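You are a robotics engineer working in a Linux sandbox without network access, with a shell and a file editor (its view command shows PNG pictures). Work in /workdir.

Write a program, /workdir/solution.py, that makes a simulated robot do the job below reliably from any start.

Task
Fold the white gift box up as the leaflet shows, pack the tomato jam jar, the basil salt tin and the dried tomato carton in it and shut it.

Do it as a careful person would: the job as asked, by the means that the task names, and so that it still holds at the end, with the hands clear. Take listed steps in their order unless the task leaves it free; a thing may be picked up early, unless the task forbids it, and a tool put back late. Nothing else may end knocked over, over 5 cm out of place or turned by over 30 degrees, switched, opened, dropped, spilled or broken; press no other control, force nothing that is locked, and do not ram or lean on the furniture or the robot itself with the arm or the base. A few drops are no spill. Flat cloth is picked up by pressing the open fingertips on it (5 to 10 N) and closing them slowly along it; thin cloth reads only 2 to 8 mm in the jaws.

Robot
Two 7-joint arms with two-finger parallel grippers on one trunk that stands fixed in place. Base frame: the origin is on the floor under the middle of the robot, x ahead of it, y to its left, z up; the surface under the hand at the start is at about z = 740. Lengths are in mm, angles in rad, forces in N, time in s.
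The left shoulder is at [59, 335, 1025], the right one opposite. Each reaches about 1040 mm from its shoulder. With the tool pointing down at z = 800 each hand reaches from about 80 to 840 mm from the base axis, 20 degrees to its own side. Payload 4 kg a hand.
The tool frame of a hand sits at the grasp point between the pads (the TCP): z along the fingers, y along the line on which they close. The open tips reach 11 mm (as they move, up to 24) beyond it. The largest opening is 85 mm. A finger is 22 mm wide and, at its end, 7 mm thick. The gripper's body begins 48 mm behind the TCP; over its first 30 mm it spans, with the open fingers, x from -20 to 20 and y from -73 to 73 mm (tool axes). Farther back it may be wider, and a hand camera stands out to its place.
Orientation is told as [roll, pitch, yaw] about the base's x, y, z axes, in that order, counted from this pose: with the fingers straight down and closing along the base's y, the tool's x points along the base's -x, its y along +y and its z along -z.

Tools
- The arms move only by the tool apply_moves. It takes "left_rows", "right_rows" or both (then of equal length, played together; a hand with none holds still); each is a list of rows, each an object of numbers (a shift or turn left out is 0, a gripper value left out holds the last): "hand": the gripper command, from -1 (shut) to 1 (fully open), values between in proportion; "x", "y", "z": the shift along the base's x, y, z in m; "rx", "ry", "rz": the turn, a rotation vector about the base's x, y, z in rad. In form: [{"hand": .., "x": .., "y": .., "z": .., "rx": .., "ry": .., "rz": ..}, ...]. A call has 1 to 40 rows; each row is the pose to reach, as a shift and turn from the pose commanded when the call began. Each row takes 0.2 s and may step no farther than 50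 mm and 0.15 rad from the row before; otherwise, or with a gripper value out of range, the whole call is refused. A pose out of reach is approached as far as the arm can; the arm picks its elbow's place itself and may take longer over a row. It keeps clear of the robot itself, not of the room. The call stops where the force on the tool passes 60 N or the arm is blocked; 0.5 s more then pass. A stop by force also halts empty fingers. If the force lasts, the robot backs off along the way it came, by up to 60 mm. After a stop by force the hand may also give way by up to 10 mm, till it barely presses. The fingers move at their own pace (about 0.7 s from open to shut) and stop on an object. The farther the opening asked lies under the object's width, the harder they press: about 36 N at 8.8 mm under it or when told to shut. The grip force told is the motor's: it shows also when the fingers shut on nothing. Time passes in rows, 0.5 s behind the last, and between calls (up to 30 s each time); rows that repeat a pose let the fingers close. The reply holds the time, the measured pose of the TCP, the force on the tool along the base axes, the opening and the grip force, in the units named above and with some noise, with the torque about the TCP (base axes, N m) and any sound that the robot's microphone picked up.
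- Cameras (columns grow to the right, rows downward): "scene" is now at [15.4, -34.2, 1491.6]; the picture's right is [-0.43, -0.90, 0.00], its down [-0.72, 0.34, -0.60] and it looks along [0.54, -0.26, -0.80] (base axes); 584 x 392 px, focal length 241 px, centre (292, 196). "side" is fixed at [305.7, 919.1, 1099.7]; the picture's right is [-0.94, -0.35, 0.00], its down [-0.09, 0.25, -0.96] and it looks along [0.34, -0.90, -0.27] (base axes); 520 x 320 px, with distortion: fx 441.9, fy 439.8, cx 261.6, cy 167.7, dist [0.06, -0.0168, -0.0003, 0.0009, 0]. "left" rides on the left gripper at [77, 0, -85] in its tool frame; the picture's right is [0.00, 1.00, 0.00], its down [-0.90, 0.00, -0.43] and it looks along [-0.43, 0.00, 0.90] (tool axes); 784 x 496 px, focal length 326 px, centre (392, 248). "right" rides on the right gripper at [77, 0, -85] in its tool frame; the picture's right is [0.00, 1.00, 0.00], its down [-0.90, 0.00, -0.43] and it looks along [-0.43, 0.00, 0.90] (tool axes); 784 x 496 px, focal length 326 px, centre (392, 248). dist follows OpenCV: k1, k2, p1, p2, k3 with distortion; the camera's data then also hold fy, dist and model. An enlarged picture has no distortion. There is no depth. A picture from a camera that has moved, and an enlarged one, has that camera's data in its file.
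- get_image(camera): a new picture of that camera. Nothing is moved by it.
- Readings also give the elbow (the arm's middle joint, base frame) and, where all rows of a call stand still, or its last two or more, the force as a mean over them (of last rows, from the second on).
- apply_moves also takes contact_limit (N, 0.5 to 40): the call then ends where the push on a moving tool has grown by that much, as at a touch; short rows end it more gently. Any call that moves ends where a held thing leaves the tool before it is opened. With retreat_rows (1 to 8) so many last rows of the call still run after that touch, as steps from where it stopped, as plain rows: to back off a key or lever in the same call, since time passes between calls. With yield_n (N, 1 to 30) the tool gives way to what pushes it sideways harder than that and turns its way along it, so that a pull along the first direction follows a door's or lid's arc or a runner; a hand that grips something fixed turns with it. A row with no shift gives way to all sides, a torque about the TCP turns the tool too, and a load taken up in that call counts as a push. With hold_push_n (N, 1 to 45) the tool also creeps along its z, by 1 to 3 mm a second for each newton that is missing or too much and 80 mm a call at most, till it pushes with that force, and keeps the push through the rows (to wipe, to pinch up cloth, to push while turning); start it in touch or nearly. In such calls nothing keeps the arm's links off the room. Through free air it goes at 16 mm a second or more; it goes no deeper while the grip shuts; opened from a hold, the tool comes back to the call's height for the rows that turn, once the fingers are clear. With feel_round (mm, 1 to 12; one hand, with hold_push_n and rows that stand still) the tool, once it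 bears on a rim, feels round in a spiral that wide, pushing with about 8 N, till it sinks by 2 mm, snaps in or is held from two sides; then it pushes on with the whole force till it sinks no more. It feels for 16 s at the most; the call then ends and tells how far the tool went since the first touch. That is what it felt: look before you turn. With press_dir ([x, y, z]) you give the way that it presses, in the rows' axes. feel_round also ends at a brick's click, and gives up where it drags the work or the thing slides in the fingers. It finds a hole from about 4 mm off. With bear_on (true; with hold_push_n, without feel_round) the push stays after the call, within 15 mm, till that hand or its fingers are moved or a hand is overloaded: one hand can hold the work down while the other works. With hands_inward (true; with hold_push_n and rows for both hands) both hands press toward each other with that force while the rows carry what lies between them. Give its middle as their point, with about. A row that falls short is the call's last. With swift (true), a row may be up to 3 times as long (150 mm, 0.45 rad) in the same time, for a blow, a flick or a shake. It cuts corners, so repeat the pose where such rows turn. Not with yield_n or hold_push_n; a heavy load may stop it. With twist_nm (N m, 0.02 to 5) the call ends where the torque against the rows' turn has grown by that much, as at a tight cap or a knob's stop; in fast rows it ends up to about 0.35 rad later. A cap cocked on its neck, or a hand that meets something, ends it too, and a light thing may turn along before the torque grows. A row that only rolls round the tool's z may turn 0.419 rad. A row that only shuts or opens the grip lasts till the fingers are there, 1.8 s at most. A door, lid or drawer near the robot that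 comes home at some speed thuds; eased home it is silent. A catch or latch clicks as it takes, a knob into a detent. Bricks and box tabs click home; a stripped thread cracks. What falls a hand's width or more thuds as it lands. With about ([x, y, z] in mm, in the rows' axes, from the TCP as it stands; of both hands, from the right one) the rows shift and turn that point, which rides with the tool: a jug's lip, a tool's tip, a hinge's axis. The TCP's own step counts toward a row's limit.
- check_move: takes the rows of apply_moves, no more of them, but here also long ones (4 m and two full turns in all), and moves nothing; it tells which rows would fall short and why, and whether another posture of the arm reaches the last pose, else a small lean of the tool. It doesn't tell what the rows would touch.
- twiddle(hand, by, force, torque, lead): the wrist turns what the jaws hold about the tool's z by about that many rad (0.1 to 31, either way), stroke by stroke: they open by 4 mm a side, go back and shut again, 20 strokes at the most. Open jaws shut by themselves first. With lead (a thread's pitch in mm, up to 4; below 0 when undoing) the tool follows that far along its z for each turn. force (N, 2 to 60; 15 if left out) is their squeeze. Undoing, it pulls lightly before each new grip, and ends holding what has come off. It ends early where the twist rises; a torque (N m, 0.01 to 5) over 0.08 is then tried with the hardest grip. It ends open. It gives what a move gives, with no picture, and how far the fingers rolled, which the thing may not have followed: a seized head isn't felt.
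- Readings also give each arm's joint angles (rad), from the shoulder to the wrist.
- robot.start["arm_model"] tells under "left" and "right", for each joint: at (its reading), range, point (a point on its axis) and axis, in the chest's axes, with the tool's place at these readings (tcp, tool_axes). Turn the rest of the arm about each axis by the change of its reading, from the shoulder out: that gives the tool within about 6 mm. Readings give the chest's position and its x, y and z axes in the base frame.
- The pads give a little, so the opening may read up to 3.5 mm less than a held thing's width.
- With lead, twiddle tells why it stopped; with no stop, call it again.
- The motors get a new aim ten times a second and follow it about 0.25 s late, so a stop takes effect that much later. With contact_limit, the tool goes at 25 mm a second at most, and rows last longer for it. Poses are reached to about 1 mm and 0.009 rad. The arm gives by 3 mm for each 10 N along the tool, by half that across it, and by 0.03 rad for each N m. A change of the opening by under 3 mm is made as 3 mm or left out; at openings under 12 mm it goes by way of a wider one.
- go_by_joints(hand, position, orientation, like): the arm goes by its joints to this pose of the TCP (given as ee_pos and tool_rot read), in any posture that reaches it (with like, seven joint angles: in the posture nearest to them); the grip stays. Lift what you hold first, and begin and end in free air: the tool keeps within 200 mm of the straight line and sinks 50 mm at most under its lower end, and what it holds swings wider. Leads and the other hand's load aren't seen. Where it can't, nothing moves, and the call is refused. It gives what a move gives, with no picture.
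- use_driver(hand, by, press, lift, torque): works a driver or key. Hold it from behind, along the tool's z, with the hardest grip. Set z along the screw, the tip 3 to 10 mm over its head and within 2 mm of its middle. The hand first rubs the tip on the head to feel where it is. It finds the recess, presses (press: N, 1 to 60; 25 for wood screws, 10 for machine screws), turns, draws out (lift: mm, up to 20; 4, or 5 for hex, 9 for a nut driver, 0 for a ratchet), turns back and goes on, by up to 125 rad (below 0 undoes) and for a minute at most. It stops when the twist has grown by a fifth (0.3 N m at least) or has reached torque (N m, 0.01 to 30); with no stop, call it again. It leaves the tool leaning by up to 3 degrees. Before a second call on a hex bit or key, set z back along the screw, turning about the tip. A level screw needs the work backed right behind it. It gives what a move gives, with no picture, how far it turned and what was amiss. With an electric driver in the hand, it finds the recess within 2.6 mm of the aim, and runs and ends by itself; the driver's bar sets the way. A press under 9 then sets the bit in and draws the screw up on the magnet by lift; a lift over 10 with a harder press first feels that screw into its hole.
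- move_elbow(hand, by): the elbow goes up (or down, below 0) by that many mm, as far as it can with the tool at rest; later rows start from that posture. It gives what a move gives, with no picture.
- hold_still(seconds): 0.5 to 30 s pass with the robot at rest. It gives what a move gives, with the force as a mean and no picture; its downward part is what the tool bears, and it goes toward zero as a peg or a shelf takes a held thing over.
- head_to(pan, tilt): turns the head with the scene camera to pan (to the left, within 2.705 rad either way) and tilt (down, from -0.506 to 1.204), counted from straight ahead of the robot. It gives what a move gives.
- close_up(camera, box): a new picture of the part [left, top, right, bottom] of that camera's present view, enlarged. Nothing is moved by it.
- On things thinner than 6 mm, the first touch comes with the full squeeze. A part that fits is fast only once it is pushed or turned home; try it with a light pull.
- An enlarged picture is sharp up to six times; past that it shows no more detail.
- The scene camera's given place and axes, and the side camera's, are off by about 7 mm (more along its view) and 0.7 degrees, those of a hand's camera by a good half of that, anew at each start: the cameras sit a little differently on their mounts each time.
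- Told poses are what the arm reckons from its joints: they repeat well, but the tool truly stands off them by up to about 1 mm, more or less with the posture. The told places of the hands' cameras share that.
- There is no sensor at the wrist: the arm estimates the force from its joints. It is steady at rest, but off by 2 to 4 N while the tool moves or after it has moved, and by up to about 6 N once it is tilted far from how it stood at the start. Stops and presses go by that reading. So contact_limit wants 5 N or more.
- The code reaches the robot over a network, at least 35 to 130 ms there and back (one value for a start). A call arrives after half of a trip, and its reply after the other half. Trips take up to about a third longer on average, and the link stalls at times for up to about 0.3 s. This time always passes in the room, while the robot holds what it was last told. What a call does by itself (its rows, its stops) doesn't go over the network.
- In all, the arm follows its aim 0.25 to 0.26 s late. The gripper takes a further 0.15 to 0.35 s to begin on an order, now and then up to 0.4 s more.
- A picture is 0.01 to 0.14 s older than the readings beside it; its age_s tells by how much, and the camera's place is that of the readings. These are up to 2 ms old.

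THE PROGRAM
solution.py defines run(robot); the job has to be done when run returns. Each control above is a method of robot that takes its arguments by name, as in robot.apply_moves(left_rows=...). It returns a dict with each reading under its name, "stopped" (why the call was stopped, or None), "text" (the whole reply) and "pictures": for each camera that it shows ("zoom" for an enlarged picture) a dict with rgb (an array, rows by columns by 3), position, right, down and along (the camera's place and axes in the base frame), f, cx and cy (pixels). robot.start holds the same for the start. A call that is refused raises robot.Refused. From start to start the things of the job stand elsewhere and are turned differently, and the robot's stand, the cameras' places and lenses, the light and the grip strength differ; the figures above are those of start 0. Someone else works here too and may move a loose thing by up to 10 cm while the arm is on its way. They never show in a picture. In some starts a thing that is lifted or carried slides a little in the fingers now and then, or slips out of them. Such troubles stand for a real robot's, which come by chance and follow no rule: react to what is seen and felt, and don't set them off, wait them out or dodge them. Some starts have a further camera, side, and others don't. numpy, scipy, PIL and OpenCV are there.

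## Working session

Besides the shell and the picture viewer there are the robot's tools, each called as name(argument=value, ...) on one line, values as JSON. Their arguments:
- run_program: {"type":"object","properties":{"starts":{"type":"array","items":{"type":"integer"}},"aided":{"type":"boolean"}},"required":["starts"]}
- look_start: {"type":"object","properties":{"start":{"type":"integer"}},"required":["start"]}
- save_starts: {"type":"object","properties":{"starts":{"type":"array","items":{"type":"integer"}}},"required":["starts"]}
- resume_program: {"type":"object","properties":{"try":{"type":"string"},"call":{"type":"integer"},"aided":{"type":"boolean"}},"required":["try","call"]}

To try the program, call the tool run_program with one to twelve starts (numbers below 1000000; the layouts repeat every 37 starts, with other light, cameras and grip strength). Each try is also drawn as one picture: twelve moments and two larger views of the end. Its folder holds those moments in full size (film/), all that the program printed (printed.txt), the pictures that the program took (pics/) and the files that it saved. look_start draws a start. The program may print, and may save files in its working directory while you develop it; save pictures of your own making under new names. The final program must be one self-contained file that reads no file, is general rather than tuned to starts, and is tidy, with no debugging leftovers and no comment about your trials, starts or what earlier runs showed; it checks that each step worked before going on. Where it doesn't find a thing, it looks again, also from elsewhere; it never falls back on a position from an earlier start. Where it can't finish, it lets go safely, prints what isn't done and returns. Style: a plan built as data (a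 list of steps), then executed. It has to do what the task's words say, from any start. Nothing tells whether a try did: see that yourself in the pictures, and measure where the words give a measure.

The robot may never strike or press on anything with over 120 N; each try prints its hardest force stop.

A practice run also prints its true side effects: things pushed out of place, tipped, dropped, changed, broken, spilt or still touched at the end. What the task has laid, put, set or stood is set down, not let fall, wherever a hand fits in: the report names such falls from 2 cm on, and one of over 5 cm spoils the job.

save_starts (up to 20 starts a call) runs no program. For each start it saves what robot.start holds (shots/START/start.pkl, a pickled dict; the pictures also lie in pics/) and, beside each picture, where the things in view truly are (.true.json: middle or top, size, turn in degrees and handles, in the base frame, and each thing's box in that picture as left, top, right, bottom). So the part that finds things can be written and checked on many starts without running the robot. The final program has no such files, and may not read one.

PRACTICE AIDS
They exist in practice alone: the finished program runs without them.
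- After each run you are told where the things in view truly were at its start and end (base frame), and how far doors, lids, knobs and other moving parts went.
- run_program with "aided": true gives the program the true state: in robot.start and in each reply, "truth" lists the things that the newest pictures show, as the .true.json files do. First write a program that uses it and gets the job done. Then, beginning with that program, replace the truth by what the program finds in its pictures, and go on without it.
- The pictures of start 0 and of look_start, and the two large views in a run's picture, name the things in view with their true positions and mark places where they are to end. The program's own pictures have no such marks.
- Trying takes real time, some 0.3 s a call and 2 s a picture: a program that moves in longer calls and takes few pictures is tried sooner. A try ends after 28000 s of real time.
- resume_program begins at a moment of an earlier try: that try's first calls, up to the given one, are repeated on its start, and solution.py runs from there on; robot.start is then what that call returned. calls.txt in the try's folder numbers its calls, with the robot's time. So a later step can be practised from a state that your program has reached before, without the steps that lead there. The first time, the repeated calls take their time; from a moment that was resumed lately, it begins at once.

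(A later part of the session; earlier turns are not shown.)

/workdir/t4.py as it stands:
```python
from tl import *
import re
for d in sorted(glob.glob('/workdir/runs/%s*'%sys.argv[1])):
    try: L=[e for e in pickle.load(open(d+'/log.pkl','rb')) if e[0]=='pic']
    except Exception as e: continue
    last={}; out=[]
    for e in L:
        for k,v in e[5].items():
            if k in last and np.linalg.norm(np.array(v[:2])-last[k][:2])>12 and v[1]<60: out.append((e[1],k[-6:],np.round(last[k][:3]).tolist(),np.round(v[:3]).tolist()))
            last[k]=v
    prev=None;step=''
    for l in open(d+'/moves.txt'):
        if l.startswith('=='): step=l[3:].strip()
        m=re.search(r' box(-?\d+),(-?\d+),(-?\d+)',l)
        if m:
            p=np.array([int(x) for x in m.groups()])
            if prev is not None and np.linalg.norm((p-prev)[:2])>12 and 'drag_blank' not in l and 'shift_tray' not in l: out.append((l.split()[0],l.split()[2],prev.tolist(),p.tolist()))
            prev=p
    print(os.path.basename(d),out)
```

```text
truly, at the start (base frame, mm): white gift box middle [619.0, -58.0, 741.0], turned 104.0 degrees; tomato jam jar middle [895.0, -178.0, 759.0], turned 169.0 degrees; white gift box inside top [618.0, -59.0, 743.0], turned 104.0 degrees; basil salt tin middle [723.0, -240.0, 753.0], turned -15.0 degrees; dried tomato carton middle [617.0, -297.0, 753.0], turned -10.0 degrees; white gift box left lid wing middle [441.0, -208.0, 741.0], turned to 0.0 degrees (shut 90.0, open 0.0); white gift box left back ear middle [545.0, -191.0, 741.0], turned to 0.0 degrees (shut 90.0, open 0.0); white gift box right back ear middle [490.0, 22.0, 741.0], turned to 0.0 degrees (shut 90.0, open 0.0); white gift box right lid wing middle [391.0, -13.0, 741.0],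 turned to 0.0 degrees (shut 90.0, open 0.0); white gift box lid middle [419.0, -110.0, 741.0], turned to -0.0 degrees (shut 90.0, open 0.0); white gift box right side middle [592.0, 49.0, 741.0], turned to 0.0 degrees (shut 90.0, open 0.0); white gift box back wall middle [517.0, -85.0, 741.0], turned to -0.0 degrees (shut 90.0, open 0.0); white gift box lid flap middle [326.0, -134.0, 741.0], turned to -0.0 degrees (shut 90.0, open 0.0); white gift box left side middle [647.0, -166.0, 741.0], turned to 0.0 degrees (shut 90.0, open 0.0); white gift box right front ear middle [696.0, 75.0, 741.0], turned to -0.0 degrees (shut 90.0, open 0.0); white gift box left front ear middle [751.0, -139.0, 741.0], turned to -0.0 degrees (shut 90.0, open 0.0)
truly, at the end (base frame, mm): white gift box middle [551.0, 169.0, 741.0], turned 90.0 degrees; tomato jam jar middle [566.0, 205.0, 762.0], turned -112.0 degrees; white gift box inside top [549.0, 169.0, 743.0], turned 90.0 degrees; basil salt tin middle [566.0, 134.0, 756.0], turned 43.0 degrees; dried tomato carton middle [503.0, 170.0, 756.0], turned 90.0 degrees; white gift box left lid wing middle [546.0, 88.0, 770.0], turned to 92.6 degrees (shut 90.0, open 0.0); white gift box right lid wing middle [547.0, 251.0, 770.0], turned to 92.4 degrees (shut 90.0, open 0.0); white gift box left side middle [550.0, 83.0, 766.0], turned to 89.3 degrees (shut 90.0, open 0.0); white gift box right side middle [551.0, 256.0, 766.0], turned to 89.3 degrees (shut 90.0, open 0.0); white gift box lid middle [544.0, 169.0, 788.0], turned to 93.0 degrees (shut 90.0, open 0.0); white gift box left back ear middle [473.0, 110.0, 766.0], turned to 91.2 degrees (shut 90.0, open 0.0); white gift box right back ear middle [473.0, 230.0, 766.0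], turned to 89.9 degrees (shut 90.0, open 0.0); white gift box left front ear middle [629.0, 111.0, 766.0], turned to 89.6 degrees (shut 90.0, open 0.0); white gift box right front ear middle [629.0, 227.0, 766.0], turned to 89.6 degrees (shut 90.0, open 0.0); white gift box wall top middle [629.0, 169.0, 790.0], turned to 81.5 degrees (shut 90.0, open 0.0); white gift box lid flap middle [621.0, 169.0, 767.0], turned to 86.8 degrees (shut 90.0, open 0.0)
truly, parts that move: white gift box left lid wing turns from 90 (shut) to 0 (open) degrees: 0 at the start, 0 to 172 on the way, 92.6 at the end; white gift box left back ear turns from 90 (shut) to 0 (open) degrees: 0 at the start, -74.4 to 172 on the way, 91.2 at the end; white gift box right back ear turns from 90 (shut) to 0 (open) degrees: 0 at the start, -77 to 171.6 on the way, 89.9 at the end; white gift box right lid wing turns from 90 (shut) to 0 (open) degrees: 0 at the start, 0 to 172 on the way, 92.4 at the end; white gift box lid turns from 90 (shut) to 0 (open) degrees: -0 at the start, -0.9 to 93 on the way, 93 at the end; white gift box right side turns from 90 (shut) to 0 (open) degrees: 0 at the start, 0 to 160.9 on the way, 89.3 at the end; white gift box back wall turns from 90 (shut) to 0 (open) degrees: -0 at the start, -1.4 to 90.5 on the way, 87.9 at the end; white gift box lid flap turns from 90 (shut) to 0 (open) degrees: -0 at the start, -0 to 108 on the way, 86.8 at the end
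pack the basil salt tin: the basil salt tin isn't between the fingers
The box is folded, packed and shut.

start 225518: the program ran to its end; ended at 685 s after 334 calls; force stops 0; side effects: none; picture: runs/065_start225518/film.png
truly, at the start (base frame, mm): white gift box middle [562.0, -33.0, 741.0], turned 107.0 degrees; tomato jam jar middle [529.0, -270.0, 759.0], turned -98.0 degrees; white gift box inside top [561.0, -33.0, 743.0], turned 107.0 degrees; basil salt tin middle [759.0, -189.0, 753.0], turned -151.0 degrees; dried tomato carton middle [802.0, -104.0, 753.0], turned 174.0 degrees; white gift box left back ear middle [494.0, -169.0, 741.0], turned to 0.0 degrees (shut 90.0, open 0.0); white gift box left lid wing middle [392.0, -190.0, 741.0], turned to 0.0 degrees (shut 90.0, open 0.0); white gift box right back ear middle [429.0, 42.0, 741.0], turned to 0.0 degrees (shut 90.0, open 0.0); white gift box right side middle [530.0, 73.0, 741.0], turned to 0.0 degrees (shut 90.0, open 0.0); white gift box left side middle [595.0, -138.0, 741.0], turned to 0.0 degrees (shut 90.0, open 0.0); white gift box back wall middle [461.0, -64.0, 741.0], turned to -0.0 degrees (shut 90.0, open 0.0); white gift box right lid wing middle [333.0, 2.0, 741.0], turned to 0.0 degrees (shut 90.0, open 0.0); white gift box lid middle [365.0, -93.0, 741.0], turned to 0.0 degrees (shut 90.0, open 0.0); white gift box right front ear middle [633.0, 105.0, 741.0], turned to -0.0 degrees (shut 90.0, open 0.0); white gift box lid flap middle [274.0, -122.0, 741.0], turned to -0.0 degrees (shut 90.0, open 0.0); white gift box front wall middle [664.0, -1.0, 741.0], turned to -0.0 degrees (shut 90.0, open 0.0)
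truly, at the end (base frame, mm): white gift box middle [550.0, 170.0, 741.0], turned 90.0 degrees; tomato jam jar middle [566.0, 207.0, 762.0], turned 5.0 degrees; white gift box inside top [549.0, 170.0, 743.0], turned 90.0 degrees; basil salt tin middle [566.0, 137.0, 756.0], turned -94.0 degrees; dried tomato carton middle [503.0, 173.0, 756.0], turned -91.0 degrees; white gift box right lid wing middle [547.0, 251.0, 770.0], turned to 93.0 degrees (shut 90.0, open 0.0); white gift box left lid wing middle [546.0, 89.0, 770.0], turned to 92.5 degrees (shut 90.0, open 0.0); white gift box right side middle [551.0, 257.0, 766.0], turned to 89.3 degrees (shut 90.0, open 0.0); white gift box left side middle [550.0, 83.0, 766.0], turned to 89.3 degrees (shut 90.0, open 0.0); white gift box lid middle [544.0, 170.0, 788.0], turned to 92.7 degrees (shut 90.0, open 0.0); white gift box right back ear middle [472.0, 230.0, 766.0], turned to 89.5 degrees (shut 90.0, open 0.0); white gift box left back ear middle [472.0, 111.0, 766.0], turned to 89.6 degrees (shut 90.0, open 0.0); white gift box left front ear middle [628.0, 112.0, 766.0], turned to 89.6 degrees (shut 90.0, open 0.0); white gift box right front ear middle [629.0, 227.0, 766.0], turned to 89.6 degrees (shut 90.0, open 0.0); white gift box wall top middle [629.0, 170.0, 790.0], turned to 82.2 degrees (shut 90.0, open 0.0); white gift box lid flap middle [621.0, 170.0, 767.0], turned to 87.2 degrees (shut 90.0, open 0.0)
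truly, parts that move: white gift box left back ear turns from 90 (shut) to 0 (open) degrees: 0 at the start, -71.6 to 172 on the way, 89.6 at the end; white gift box left lid wing turns from 90 (shut) to 0 (open) degrees: 0 at the start, 0 to 172 on the way, 92.5 at the end; white gift box right back ear turns from 90 (shut) to 0 (open) degrees: 0 at the start, -77.4 to 172 on the way, 89.5 at the end; white gift box right side turns from 90 (shut) to 0 (open) degrees: 0 at the start, 0 to 161 on the way, 89.3 at the end; white gift box left side turns from 90 (shut) to 0 (open) degrees: 0 at the start, 0 to 159.9 on the way, 89.3 at the end; white gift box back wall turns from 90 (shut) to 0 (open) degrees: -0 at the start, -1.3 to 90.5 on the way, 88.3 at the end; white gift box right lid wing turns from 90 (shut) to 0 (open) degrees: 0 at the start, 0 to 172 on the way, 93 at the end; white gift box lid turns from 90 (shut) to 0 (open) degrees: 0 at the start, -0.9 to 92.7 on the way, 92.7 at the end
The box is folded, packed and shut.

start 284503: the program ran to its end; ended at 698 s after 347 calls; force stops 0; side effects: none; picture: runs/065_start284503/film.png
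truly, at the start (base frame, mm): white gift box middle [551.0, 15.0, 741.0], turned 79.0 degrees; tomato jam jar middle [605.0, -212.0, 759.0], turned -19.0 degrees; white gift box inside top [549.0, 16.0, 743.0], turned 79.0 degrees; basil salt tin middle [780.0, -146.0, 753.0], turned -53.0 degrees; dried tomato carton middle [779.0, -262.0, 753.0], turned -45.0 degrees; white gift box right side middle [572.0, 124.0, 741.0], turned to 0.0 degrees (shut 90.0, open 0.0); white gift box right back ear middle [469.0, 144.0, 741.0], turned to 0.0 degrees (shut 90.0, open 0.0); white gift box back wall middle [447.0, 36.0, 741.0], turned to -0.0 degrees (shut 90.0, open 0.0); white gift box right front ear middle [678.0, 103.0, 741.0], turned to -0.0 degrees (shut 90.0, open 0.0); white gift box front wall middle [655.0, -5.0, 741.0], turned to -0.0 degrees (shut 90.0, open 0.0); white gift box right lid wing middle [365.0, 154.0, 741.0], turned to 0.0 degrees (shut 90.0, open 0.0); white gift box wall top middle [682.0, -10.0, 741.0], turned to -0.0 degrees (shut 90.0, open 0.0); white gift box lid middle [349.0, 55.0, 741.0], turned to 0.0 degrees (shut 90.0, open 0.0); white gift box left side middle [530.0, -93.0, 741.0], turned to 0.0 degrees (shut 90.0, open 0.0); white gift box left back ear middle [427.0, -73.0, 741.0], turned to 0.0 degrees (shut 90.0, open 0.0); white gift box inner wall middle [708.0, -16.0, 741.0], turned to 0.0 degrees (shut 90.0, open 0.0)
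truly, at the end (base frame, mm): white gift box middle [551.0, 172.0, 741.0], turned 89.0 degrees; tomato jam jar middle [568.0, 209.0, 762.0], turned 58.0 degrees; white gift box inside top [549.0, 172.0, 743.0], turned 89.0 degrees; basil salt tin middle [567.0, 136.0, 756.0], turned 1.0 degrees; dried tomato carton middle [504.0, 172.0, 756.0], turned 89.0 degrees; white gift box right lid wing middle [548.0, 253.0, 770.0], turned to 92.5 degrees (shut 90.0, open 0.0); white gift box left lid wing middle [546.0, 90.0, 770.0], turned to 92.3 degrees (shut 90.0, open 0.0); white gift box right side middle [552.0, 258.0, 766.0], turned to 89.3 degrees (shut 90.0, open 0.0); white gift box left side middle [550.0, 85.0, 766.0], turned to 89.3 degrees (shut 90.0, open 0.0); white gift box lid middle [544.0, 172.0, 789.0], turned to 93.0 degrees (shut 90.0, open 0.0); white gift box right back ear middle [473.0, 232.0, 766.0], turned to 89.8 degrees (shut 90.0, open 0.0); white gift box left back ear middle [472.0, 113.0, 766.0], turned to 89.8 degrees (shut 90.0, open 0.0); white gift box right front ear middle [630.0, 228.0, 766.0], turned to 89.6 degrees (shut 90.0, open 0.0); white gift box left front ear middle [629.0, 113.0, 766.0], turned to 89.6 degrees (shut 90.0, open 0.0); white gift box wall top middle [629.0, 171.0, 790.0], turned to 81.0 degrees (shut 90.0, open 0.0); white gift box lid flap middle [621.0, 171.0, 768.0], turned to 86.7 degrees (shut 90.0, open 0.0)
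truly, parts that move: white gift box right side turns from 90 (shut) to 0 (open) degrees: 0 at the start, -0.1 to 160.8 on the way, 89.3 at the end; white gift box right back ear turns from 90 (shut) to 0 (open) degrees: 0 at the start, -76.3 to 171.9 on the way, 89.8 at the end; white gift box back wall turns from 90 (shut) to 0 (open) degrees: -0 at the start, -1.3 to 90.5 on the way, 87.6 at the end; white gift box right front ear turns from 90 (shut) to 0 (open) degrees: -0 at the start, -76.4 to 163.9 on the way, 89.6 at the end; white gift box front wall turns from 90 (shut) to 0 (open) degrees: -0 at the start, -0 to 90.5 on the way, 89.5 at the end; white gift box right lid wing turns from 90 (shut) to 0 (open) degrees: 0 at the start, 0 to 172 on the way, 92.5 at the end; white gift box wall top turns from 90 (shut) to 0 (open) degrees: -0 at the start, -0 to 84.4 on the way, 81 at the end; white gift box lid turns from 90 (shut) to 0 (open) degrees: 0 at the start, -0.9 to 93 on the way, 93 at the end
The box is folded, packed and shut.

start 149595: the program ran to its end; ended at 709 s after 339 calls; force stops 0; side effects: none; picture: runs/065_start149595/film.png
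truly, at the start (base frame, mm): white gift box middle [597.0, 168.0, 741.0], turned 64.0 degrees; tomato jam jar middle [598.0, -97.0, 759.0], turned 9.0 degrees; white gift box inside top [596.0, 168.0, 743.0], turned 64.0 degrees; basil salt tin middle [475.0, -203.0, 753.0], turned -123.0 degrees; dried tomato carton middle [805.0, -182.0, 753.0], turned 0.0 degrees; white gift box back wall middle [502.0, 214.0, 741.0], turned to -0.0 degrees (shut 90.0, open 0.0); white gift box left back ear middle [455.0, 114.0, 741.0], turned to 0.0 degrees (shut 90.0, open 0.0); white gift box lid middle [412.0, 257.0, 741.0], turned to 0.0 degrees (shut 90.0, open 0.0); white gift box right back ear middle [551.0, 313.0, 741.0], turned to 0.0 degrees (shut 90.0, open 0.0); white gift box left side middle [549.0, 68.0, 741.0], turned to 0.0 degrees (shut 90.0, open 0.0); white gift box left lid wing middle [365.0, 168.0, 741.0], turned to 0.0 degrees (shut 90.0, open 0.0); white gift box right side middle [645.0, 267.0, 741.0], turned to 0.0 degrees (shut 90.0, open 0.0); white gift box right lid wing middle [452.0, 349.0, 741.0], turned to 0.0 degrees (shut 90.0, open 0.0); white gift box lid flap middle [325.0, 299.0, 741.0], turned to 0.0 degrees (shut 90.0, open 0.0); white gift box front wall middle [693.0, 122.0, 741.0], turned to -0.0 degrees (shut 90.0, open 0.0); white gift box left front ear middle [646.0, 22.0, 741.0], turned to -0.0 degrees (shut 90.0, open 0.0)
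truly, at the end (base frame, mm): white gift box middle [552.0, 168.0, 741.0], turned 90.0 degrees; tomato jam jar middle [568.0, 208.0, 762.0], turned 56.0 degrees; white gift box inside top [550.0, 168.0, 743.0], turned 90.0 degrees; basil salt tin middle [568.0, 135.0, 756.0], turned -71.0 degrees; dried tomato carton middle [505.0, 170.0, 756.0], turned 91.0 degrees; white gift box left lid wing middle [548.0, 87.0, 770.0], turned to 92.6 degrees (shut 90.0, open 0.0); white gift box right lid wing middle [548.0, 249.0, 770.0], turned to 92.7 degrees (shut 90.0, open 0.0); white gift box left side middle [552.0, 82.0, 766.0], turned to 89.3 degrees (shut 90.0, open 0.0); white gift box right side middle [552.0, 255.0, 766.0], turned to 89.3 degrees (shut 90.0, open 0.0); white gift box lid middle [545.0, 168.0, 788.0], turned to 93.1 degrees (shut 90.0, open 0.0); white gift box left back ear middle [475.0, 108.0, 766.0], turned to 90.8 degrees (shut 90.0, open 0.0); white gift box right back ear middle [474.0, 228.0, 766.0], turned to 90.8 degrees (shut 90.0, open 0.0); white gift box right front ear middle [630.0, 226.0, 766.0], turned to 89.6 degrees (shut 90.0, open 0.0); white gift box left front ear middle [631.0, 111.0, 766.0], turned to 89.6 degrees (shut 90.0, open 0.0); white gift box wall top middle [631.0, 169.0, 790.0], turned to 81.4 degrees (shut 90.0, open 0.0); white gift box lid flap middle [622.0, 169.0, 768.0], turned to 86.6 degrees (shut 90.0, open 0.0)
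truly, parts that move: white gift box back wall turns from 90 (shut) to 0 (open) degrees: -0 at the start, -1.3 to 90.5 on the way, 87.7 at the end; white gift box left back ear turns from 90 (shut) to 0 (open) degrees: 0 at the start, -71.3 to 172 on the way, 90.8 at the end; white gift box lid turns from 90 (shut) to 0 (open) degrees: 0 at the start, -0.8 to 93.1 on the way, 93.1 at the end; white gift box right back ear turns from 90 (shut) to 0 (open) degrees: 0 at the start, -76.2 to 172 on the way, 90.8 at the end; white gift box left side turns from 90 (shut) to 0 (open) degrees: 0 at the start, 0 to 159.8 on the way, 89.3 at the end; white gift box left lid wing turns from 90 (shut) to 0 (open) degrees: 0 at the start, 0 to 172 on the way, 92.6 at the end; white gift box right side turns from 90 (shut) to 0 (open) degrees: 0 at the start, 0 to 160.8 on the way, 89.3 at the end; white gift box right lid wing turns from 90 (shut) to 0 (open) degrees: 0 at the start, 0 to 172 on the way, 92.7 at the end
The box is folded, packed and shut.
```

```bash
cd /workdir; cp -r src dev/src_065 2>/dev/null; ls src; wc -l src/*.py solution.py
```

```text
a_head.py
b_model.py
c_see.py
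d_goods.py
e_arms.py
f_job.py
g_fold.py
h_pack.py
i_plan.py
mk.sh
x_exp.py
z_dbg.py
    55 src/a_head.py
   132 src/b_model.py
   179 src/c_see.py
    88 src/d_goods.py
   188 src/e_arms.py
    74 src/f_job.py
   366 src/g_fold.py
   171 src/h_pack.py
    92 src/i_plan.py
    10 src/x_exp.py
    92 src/z_dbg.py
  1438 solution.py
  2885 total
```

```bash
cd /workdir; python3 t4.py 065 2>&1 | tail -40
```

```text
065_start149595 []
065_start151127 []
065_start155004 [(319, 'carton', [761.0, -235.0, 753.0], [713.0, -292.0, 753.0])]
065_start17736 []
065_start217508 [(311, 'lt tin', [588.0, -240.0, 753.0], [545.0, -300.0, 753.0])]
065_start225518 []
065_start282384 []
065_start284503 []
065_start31562 [(296, 'lt tin', [623.0, -103.0, 753.0], [612.0, -80.0, 753.0])]
065_start321481 [(283, 'lt tin', [942.0, -69.0, 753.0], [680.0, -169.0, 753.0]), (335, 'carton', [847.0, -115.0, 753.0], [680.0, -170.0, 753.0])]
065_start68762 [(299, 'lt tin', [723.0, -240.0, 753.0], [747.0, -147.0, 753.0])]
065_start95222 []
```

```bash
cd /workdir/src; cat mk.sh; cat a_head.py b_model.py c_see.py
```

```text
#!/bin/bash
# mk.sh final | mk.sh dbg [python line to append] | mk.sh res RUN CALL [python line]
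cd /workdir/src; cat [a-i]_*.py > ../solution.py
if [ "$1" != final ]; then cat z_dbg.py >> ../solution.py; fi
if [ "$1" = dbg ]; then echo "$2" >> ../solution.py; fi
if [ "$1" = res ]; then python3 - "$2" "$3" >> ../solution.py <<'P'
import pickle,sys,glob,base64
log=pickle.load(open((glob.glob(f'/workdir/runs/{sys.argv[1]}/log.pkl')+glob.glob(f'/workdir/runs/{sys.argv[1]}_*/log.pkl'))[0],'rb'))
e=[e for e in log if e[0]=='step' and e[1]==int(sys.argv[2])][0]
print(f"import base64\nRESUME = pickle.loads(base64.b64decode({base64.b64encode(pickle.dumps((e[3],e[2])))!r}))\nDBG['n'] = {e[1]}")
P
echo "$4" >> ../solution.py; fi
python3 -m py_compile ../solution.py; python3 -m pyflakes ../solution.py 2>/dev/null | head
"""Fold the white gift box from its flat blank, pack the three goods in it and shut it.

Lengths are in mm and angles in degrees. The box's own axes are u (across, to the robot's left when
the lid points at the robot), v (from the front wall to the lid) and w (up from the table).
"""
import math
from contextlib import suppress
from dataclasses import dataclass, field, replace
from functools import partial
from typing import Callable, NamedTuple

import cv2
import numpy as np
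from scipy.ndimage import map_coordinates
from scipy.spatial.transform import Rotation

TABLE = 740.0
HANDS = ("left", "right")
SIGN = {"left": 1, "right": -1}
OTHER = {"left": "right", "right": "left"}


class Stuck(Exception):
    """A move or a look did not give what the step needs."""


class Lost(Stuck):
    """What the fingers held has left them."""


def vec(*values):
    return np.array(values, float)


def unit(v):
    return v / np.maximum(np.linalg.norm(v, axis=-1, keepdims=True), 1e-9)


def cos(deg):
    return math.cos(math.radians(deg))


def sin(deg):
    return math.sin(math.radians(deg))


def wrap(deg, span=360):
    return (deg + span / 2) % span - span / 2


def turn(axis, deg):
    """Rotation matrix about "x", "y", "z" or a unit vector."""
    x, y, z = np.eye(3)["xyz".index(axis)] if isinstance(axis, str) else axis
    k = np.array([[0, -z, y], [z, 0, -x], [-y, x, 0]])
    return np.eye(3) + sin(deg) * k + (1 - cos(deg)) * k @ k


# ---------------------------------------------------------------- the box

CARD = 3.0


class Panel:
    """One convex panel of the blank, as it lies flat, hinged on its parent along its first edge."""

    def __init__(self, parent, outline):
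        self.parent = parent
        self.corners = np.array([(u, v, CARD / 2) for u, v in outline], float)
        along = unit(np.roll(self.corners, -1, 0) - self.corners)
        normals = np.cross(along, [0, 0, 1])
        self.normals = normals * np.sign((self.corners[0] - self.corners.mean(0)) @ normals[0])
        self.along = along
        self.axis = np.cross([0, 0, 1], self.normals[0])
        self.creased = np.zeros(len(outline), bool)
        self.creased[0] = parent is not None
        self.planes = np.vstack([self.normals, [0, 0, 1], [0, 0, -1]])
        self.limits = np.r_[(self.normals * self.corners).sum(1), CARD, 0]


def blank():
    def strip(v0, half0, v1, half1):
        return [(-half0, v0), (half0, v0), (half1, v1), (-half1, v1)]

    panels = {
        "base": Panel(None, strip(-81.5, 86.5, 81.5, 86.5)),
        "front wall": Panel("base", strip(-81.5, 87.8, -129.7, 87.8)),
        "wall top": Panel("front wall", strip(-129.7, 83.5, -136.5, 83.5)),
        "inner wall": Panel("wall top", strip(-136.5, 83.5, -181.3, 80.5)),
        "back wall": Panel("base", strip(81.5, 86.5, 129.4, 86.5)),
        "lid": Panel("back wall", strip(129.4, 82, 282.6, 82)),
        "flap": Panel("lid", strip(282.6, 76.5, 321.6, 65)),
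    }
    for hand, s in SIGN.items():
        for name, parent, outline in (
            ("side", "base", [(86.5, -78.2), (86.5, 78.2), (134.6, 78.2), (134.6, -78.2)]),
            ("front ear", f"{hand} side", [(89.5, -78.2), (132, -78.2), (132, -117), (122, -137), (89.5, -137)]),
            ("back ear", f"{hand} side", [(89.5, 78.2), (132, 78.2), (132, 112), (122, 132), (89.5, 132)]),
            ("wing", "lid", [(82, 274.5), (82, 135), (89, 137), (97, 142), (105, 150), (121.5, 178), (121.5, 259)]),
        ):
            panels[f"{hand} {name}"] = Panel(parent, [(s * u, v) for u, v in outline])
    for panel in list(panels.values())[1:]:
        parent = panels[panel.parent]
        parent.creased[np.argmin(parent.normals @ panel.normals[0])] = True
    return panels


PANELS = blank()
CREASES = [name for name in PANELS if name != "base"]


@dataclass
class Box:
    """Where the box stands and how far each crease is folded."""
    x: float
    y: float
    yaw: float
    folds: dict = field(default_factory=lambda: dict.fromkeys(CREASES, 0.0))

    def folded(self, changes):
        return replace(self, folds={**self.folds, **changes})

    def at(self, u, v, w):
        return vec(self.x, self.y, TABLE) + turn("z", self.yaw) @ vec(u, v, w)

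    def local(self, point):
        return (point - vec(self.x, self.y, TABLE)) @ turn("z", self.yaw)

    def placings(self):
        """For each panel, the rotation and shift that take it from the flat blank into the room."""
        placed = {"base": (turn("z", self.yaw), vec(self.x, self.y, TABLE))}
        for name in CREASES:
            panel = PANELS[name]
            r, t = placed[panel.parent]
            bend = turn(panel.axis, self.folds[name])
            placed[name] = r @ bend, t + r @ (panel.corners[0] - bend @ panel.corners[0])
        return placed


def first_hits(placed, eye, points):
    """For the rays from eye through the points: the panel each meets first (-1: none), and whether on white card."""
    nearest = np.full(len(points), np.inf)
    index = np.full(len(points), -1)
    white = np.zeros(len(points), bool)
    for i, (name, panel) in enumerate(PANELS.items()):
        r, t = placed[name]
        planes = panel.planes @ r.T
        slope = (points - eye) @ planes.T
        reach = (panel.limits - planes @ (eye - t)) / np.where(slope == 0, 1e-12, slope)
        entries = np.where(slope < 0, reach, -np.inf)
        enter = entries.max(1)
        met = (enter < np.where(slope < 0, np.inf, reach).min(1)) & (enter > 0) & (enter < nearest)
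        nearest[met], index[met] = enter[met], i
        white[met] = np.r_[panel.creased, True, True][entries.argmax(1)[met]]
    return index, white


def outline_marks(placed, eye, spacing):
    """Points where white card ends as seen from eye: their panels, flat-blank places and outward directions."""
    marks = []
    for i, (name, panel) in enumerate(PANELS.items()):
        r, t = placed[name]
        seen_from = (eye - t) @ r
        face = vec(0, 0, math.copysign(CARD / 2, seen_from[2] - CARD / 2))
        for k, (a, b) in enumerate(zip(panel.corners, np.roll(panel.corners, -1, 0))):
            count = max(1, round(np.linalg.norm(b - a) / spacing))
            line = a + (b - a) * ((np.arange(count) + 0.5) / count)[:, None]
            across = unit(np.cross(line - seen_from, panel.along[k]))
            if not panel.creased[k]:
                sides = [(line + face, across * np.sign(across @ panel.normals[k])[:, None], 1.0)]
            elif k == 0 and panel.parent:
                sides = [(line + s * across * CARD / 2, s * across, 2.2) for s in (1, -1)]
            else:
                continue
            for flat, out, depth in sides:
                marks.append((np.full(count, i), flat, flat @ r.T + t, out @ r.T, np.full(count, depth)))
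    index, flat, points, out, depth = (np.concatenate(column) for column in zip(*marks))
    inner, inner_white = first_hits(placed, eye, points - out * depth[:, None])
    _, outer_white = first_hits(placed, eye, points + out * 1.6)
    parents = np.array([list(PANELS).index(panel.parent or "base") for panel in PANELS.values()])
    own = (inner == index) | ((depth > 1) & (inner == parents[index]))
    keep = own & inner_white & ~outer_white
    return index[keep], flat[keep], out[keep]


def in_room(placed, index, flat):
    turns, shifts = (np.array(column) for column in zip(*placed.values()))
    return np.einsum("nij,nj->ni", turns[index], flat) + shifts[index]


# ---------------------------------------------------------------- seeing

MOUNT_DOUBT = vec(4, 4, 4, 0.007, 0.007, 0.007)
ROUNDS = ((12, 4), (8, 2.5), (5, 1.5), (3, 0.8), (3, 0.6))
SCANS = {"front wall": (0, 100, 5), "back wall": (-4, 100, 1.5), "lid": (-12, 100, 1.5)}


class View:
    """One picture, with the camera's told place and the mount's estimated error (a shift and a turn)."""

    def __init__(self, camera, picture, mount):
        self.camera, self.mount = camera, mount
        self.told = vec(*picture["position"])
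        self.axes = vec(picture["right"], picture["down"], picture["along"])
        self.f, self.centre = picture["f"], vec(picture["cx"], picture["cy"]) - 0.5
        rgb = np.asarray(picture["rgb"], np.float32)
        self.blue = cv2.GaussianBlur(rgb[..., 2], (0, 0), 0.6)
        red, green, blue = np.moveaxis(np.log(cv2.GaussianBlur(rgb, (0, 0), 1.0) + 4), -1, 0)
        rows, columns = np.indices(red.shape)
        self.free = np.ones(red.shape, bool)
        if camera in HANDS:
            self.free = rows < 282 + np.maximum(0, 0.5 * (np.abs(columns - self.centre[0]) - 50))
        self.tint = np.dstack([green - red, blue - green])
        wooden = self.free & (blue - red < -0.4) & (blue - red > -1.0)
        self.wood = np.median(self.tint[wooden], 0) if wooden.any() else vec(-0.3, -0.35)
        bright = self.blue / np.median(self.blue[wooden]) if wooden.any() else self.blue / 60
        self.white = np.clip(((blue - red) - self.wood.sum() - 0.14) / 0.2, 0, 1) * np.clip((bright - 0.6) / 0.3, 0, 1)

    def eye(self, mount=None):
        return self.told + (self.mount if mount is None else mount)[:3] @ self.axes

    def project(self, points, mount=None):
        mount = self.mount if mount is None else mount
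        p = (points - self.eye(mount)) @ (Rotation.from_rotvec(mount[3:]).as_matrix() @ self.axes).T
        return self.centre + self.f * p[..., :2] / np.maximum(p[..., 2:], 1)

    def on_level(self, pixel, z):
        ray = np.r_[(pixel - self.centre) / self.f, 1] @ Rotation.from_rotvec(self.mount[3:]).as_matrix() @ self.axes
        return self.eye() + ray * (z - self.eye()[2]) / ray[2]

    @staticmethod
    def read(layer, pixels, order=1):
        return map_coordinates(layer, [pixels[..., 1], pixels[..., 0]], np.float32, order)


def match_edges(box, view, reach, spacing=5.0):
    """Look across the model's outline, up to reach each way, for the nearest step from white card to darker."""
    placed = box.placings()
    index, flat, out = outline_marks(placed, view.eye(), spacing)
    points = in_room(placed, index, flat)
    pixels = view.project(points)
    per_mm = view.project(points + out) - pixels
    shown = (view.read(view.free, pixels + 4 * per_mm, 0) > 0) & (view.read(view.free, pixels - 4 * per_mm, 0) > 0)
    index, flat, pixels, per_mm = index[shown], flat[shown], pixels[shown], per_mm[shown]
    steps = np.arange(-reach - 2, reach + 2.01, 0.25)
    line = pixels[:, None] + steps[None, :, None] * per_mm[:, None]
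    blue, white = view.read(view.blue, line), view.read(view.white, line)
    drop = blue[:, 4:-12] - blue[:, 12:-4]
    peak = (drop[:, 1:-1] >= drop[:, :-2]) & (drop[:, 1:-1] > drop[:, 2:])
    good = peak & (drop[:, 1:-1] > 0.14 * blue[:, 5:-13]) & (white[:, 1:-17] > 0.4) & (white[:, 15:-3] < 0.9)
    misses = np.where(good, steps[9:-9], np.inf)
    miss = np.take_along_axis(misses, np.abs(misses).argmin(1)[:, None], 1)[:, 0]
    return index, flat, pixels, per_mm, miss


def fit_box(box, views, doubts, calibrate=False, rounds=ROUNDS):
    """Fit place and folds (doubts: how unsure each is) to the pictures; with calibrate also the cameras' mounts."""
    mounts = {view.camera: view.mount for view in views} if calibrate else {}
    prior = np.r_[box.x, box.y, box.yaw, [box.folds[name] for name in doubts], np.zeros(6 * len(mounts))]
    spread = np.r_[30, 30, 15, list(doubts.values()), np.tile(MOUNT_DOUBT, len(mounts))]
    state = np.r_[prior[:3 + len(doubts)], np.ravel(list(mounts.values()))]

    def unpack(values):
        fitted = Box(*values[:3], {**box.folds, **dict(zip(doubts, values[3:]))})
        return fitted, dict(zip(mounts, values[3 + len(doubts):].reshape(-1, 6)))

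    def misfit(values, matches):
        fitted, tried = unpack(values)
        placed = fitted.placings()
        return np.concatenate([
            ((view.project(in_room(placed, index, flat), tried.get(view.camera)) - pixels) * per_mm).sum(1)
            / (per_mm ** 2).sum(1) - miss for view, (index, flat, pixels, per_mm, miss) in zip(views, matches)])

    for reach, scale in rounds:
        matches = [match_edges(unpack(state)[0], view, reach) for view in views]
        matches = [[column[np.isfinite(match[-1])] for column in match] for match in matches]
        errors = misfit(state, matches)
        slopes = np.column_stack([(misfit(state + nudge, matches) - errors) * 100 for nudge in np.diag(spread / 100)])
        offset, step = (state - prior) / spread, np.zeros(len(state))
        for _ in range(6):
            weights = 1 / (scale ** 2 + (errors + slopes @ step) ** 2) / 2
            step = -np.linalg.solve((slopes.T * weights) @ slopes + np.eye(len(state)), (slopes.T * weights) @ errors + offset)
        state = state + step * spread
        for camera, mount in unpack(state)[1].items():
            mounts[camera][:] = mount
    return unpack(state)[0]


def agreement(box, views, names=PANELS, within=1.5):
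    """How many of these panels' outline marks lie on an edge in the pictures, and how many marks show."""
    wanted = [list(PANELS).index(name) for name in names]
    misses = np.concatenate([miss[np.isin(index, wanted)]
                             for index, *_, miss in (match_edges(box, view, 3) for view in views)])
    return int((np.abs(misses) < within).sum()), len(misses)


def search_box(box, views, radius, swing):
    """The places within radius and swing of box at which white lies just inside its outline and none outside."""
    offsets = np.arange(-radius, radius + 1, 12.0)
    shifts = np.stack(np.meshgrid(offsets, offsets, [0]), -1).reshape(-1, 1, 3)
    found = []
    for yaw in box.yaw + np.arange(-swing, swing + 1, 4.0):
        turned = replace(box, yaw=yaw)
        placed = turned.placings()
        score = 0
        for view in views:
            index, flat, out = outline_marks(placed, view.eye(), 25)
            points = in_room(placed, index, flat)
            sides = [view.project(points + s * 8 * out + shifts) for s in (-1, 1)]
            shown = view.read(view.free, sides[0], 0) * view.read(view.free, sides[1], 0)
            score = score + (shown * (view.read(view.white, sides[0], 0) - view.read(view.white, sides[1], 0))).sum(1)
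        best = score.argmax()
        found.append((score[best], replace(turned, x=box.x + shifts[best, 0, 0], y=box.y + shifts[best, 0, 1])))
    return [place for _, place in sorted(found, key=lambda pair: -pair[0])[:3]]


def fit_score(box, views):
    met, shown = agreement(box, views, within=2.0)
    return met - 0.7 * (shown - met)


def scan_fold(box, views, name):
    """The box with this crease at the angle that explains the pictures best; the front wall goes with its inner wall."""
    low, high, step = SCANS.get(name, (-60 if "ear" in name else -4, 106, 4))
    tries = [{name: angle} for angle in np.arange(low, high, step)]
    if name == "front wall":
        tries = [{**front, "wall top": max(0.1 * roll, roll - 90), "inner wall": min(0.9 * roll, 90)}
                 for front in tries for roll in range(20, 181, 16)]
    return max((box.folded(changes) for changes in [{}, *tries]),
               key=lambda tried: fit_score(tried, views) - 0.03 * abs(tried.folds[name] - box.folds[name]))


def read_box(box, views, expected, fixed):
    """Fit the box to the pictures, given that the creases in expected may have gone there or anywhere else."""
    fits, expected = [], {name: angle for name, angle in expected.items() if name not in fixed}
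    for start in [box.folded(expected), box] if expected else [box]:
        doubts = {name: 8 for name in CREASES if name not in fixed and (name in expected or abs(start.folds[name]) > 5)}
        fitted = fit_box(start, views, doubts)
        doubtful = [name for name in expected if not seen_well(fitted, views, name)]
        for name in doubtful:
            fitted = scan_fold(fitted, views, name)
        fits.append(fit_box(fitted, views, doubts, rounds=ROUNDS[2:]))
        if not doubtful:
            break
    return max(fits, key=lambda fitted: fit_score(fitted, views) + 5 * (fitted is fits[0]))


def seen_well(box, views, name):
    met, shown = agreement(box, views, [name])
    return met > 0.6 * shown


def share(box, views, within=1.5):
    met, shown = agreement(box, views, within=within)
    return met / max(shown, 100)


def find_box(box, views, expected, fixed, calibrate):
    """Read the box where it was, else wherever it has gone nearby; None if no reading matches the pictures."""
    best = read_box(box, views, expected, fixed)
    if share(best, views) < 0.8:
        places = [fit_box(place, views, {}) for place in search_box(box.folded(expected), views, 140, 48)]
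        place = max(places, key=lambda fitted: fit_score(fitted, views))
        best = max(best, read_box(replace(place, folds=box.folds), views, expected, fixed), key=partial(share, views=views))
    if calibrate:
        best = fit_box(best, views, {}, calibrate)
    return best if max(share(best, [view]) for view in views) > 0.58 else None
```

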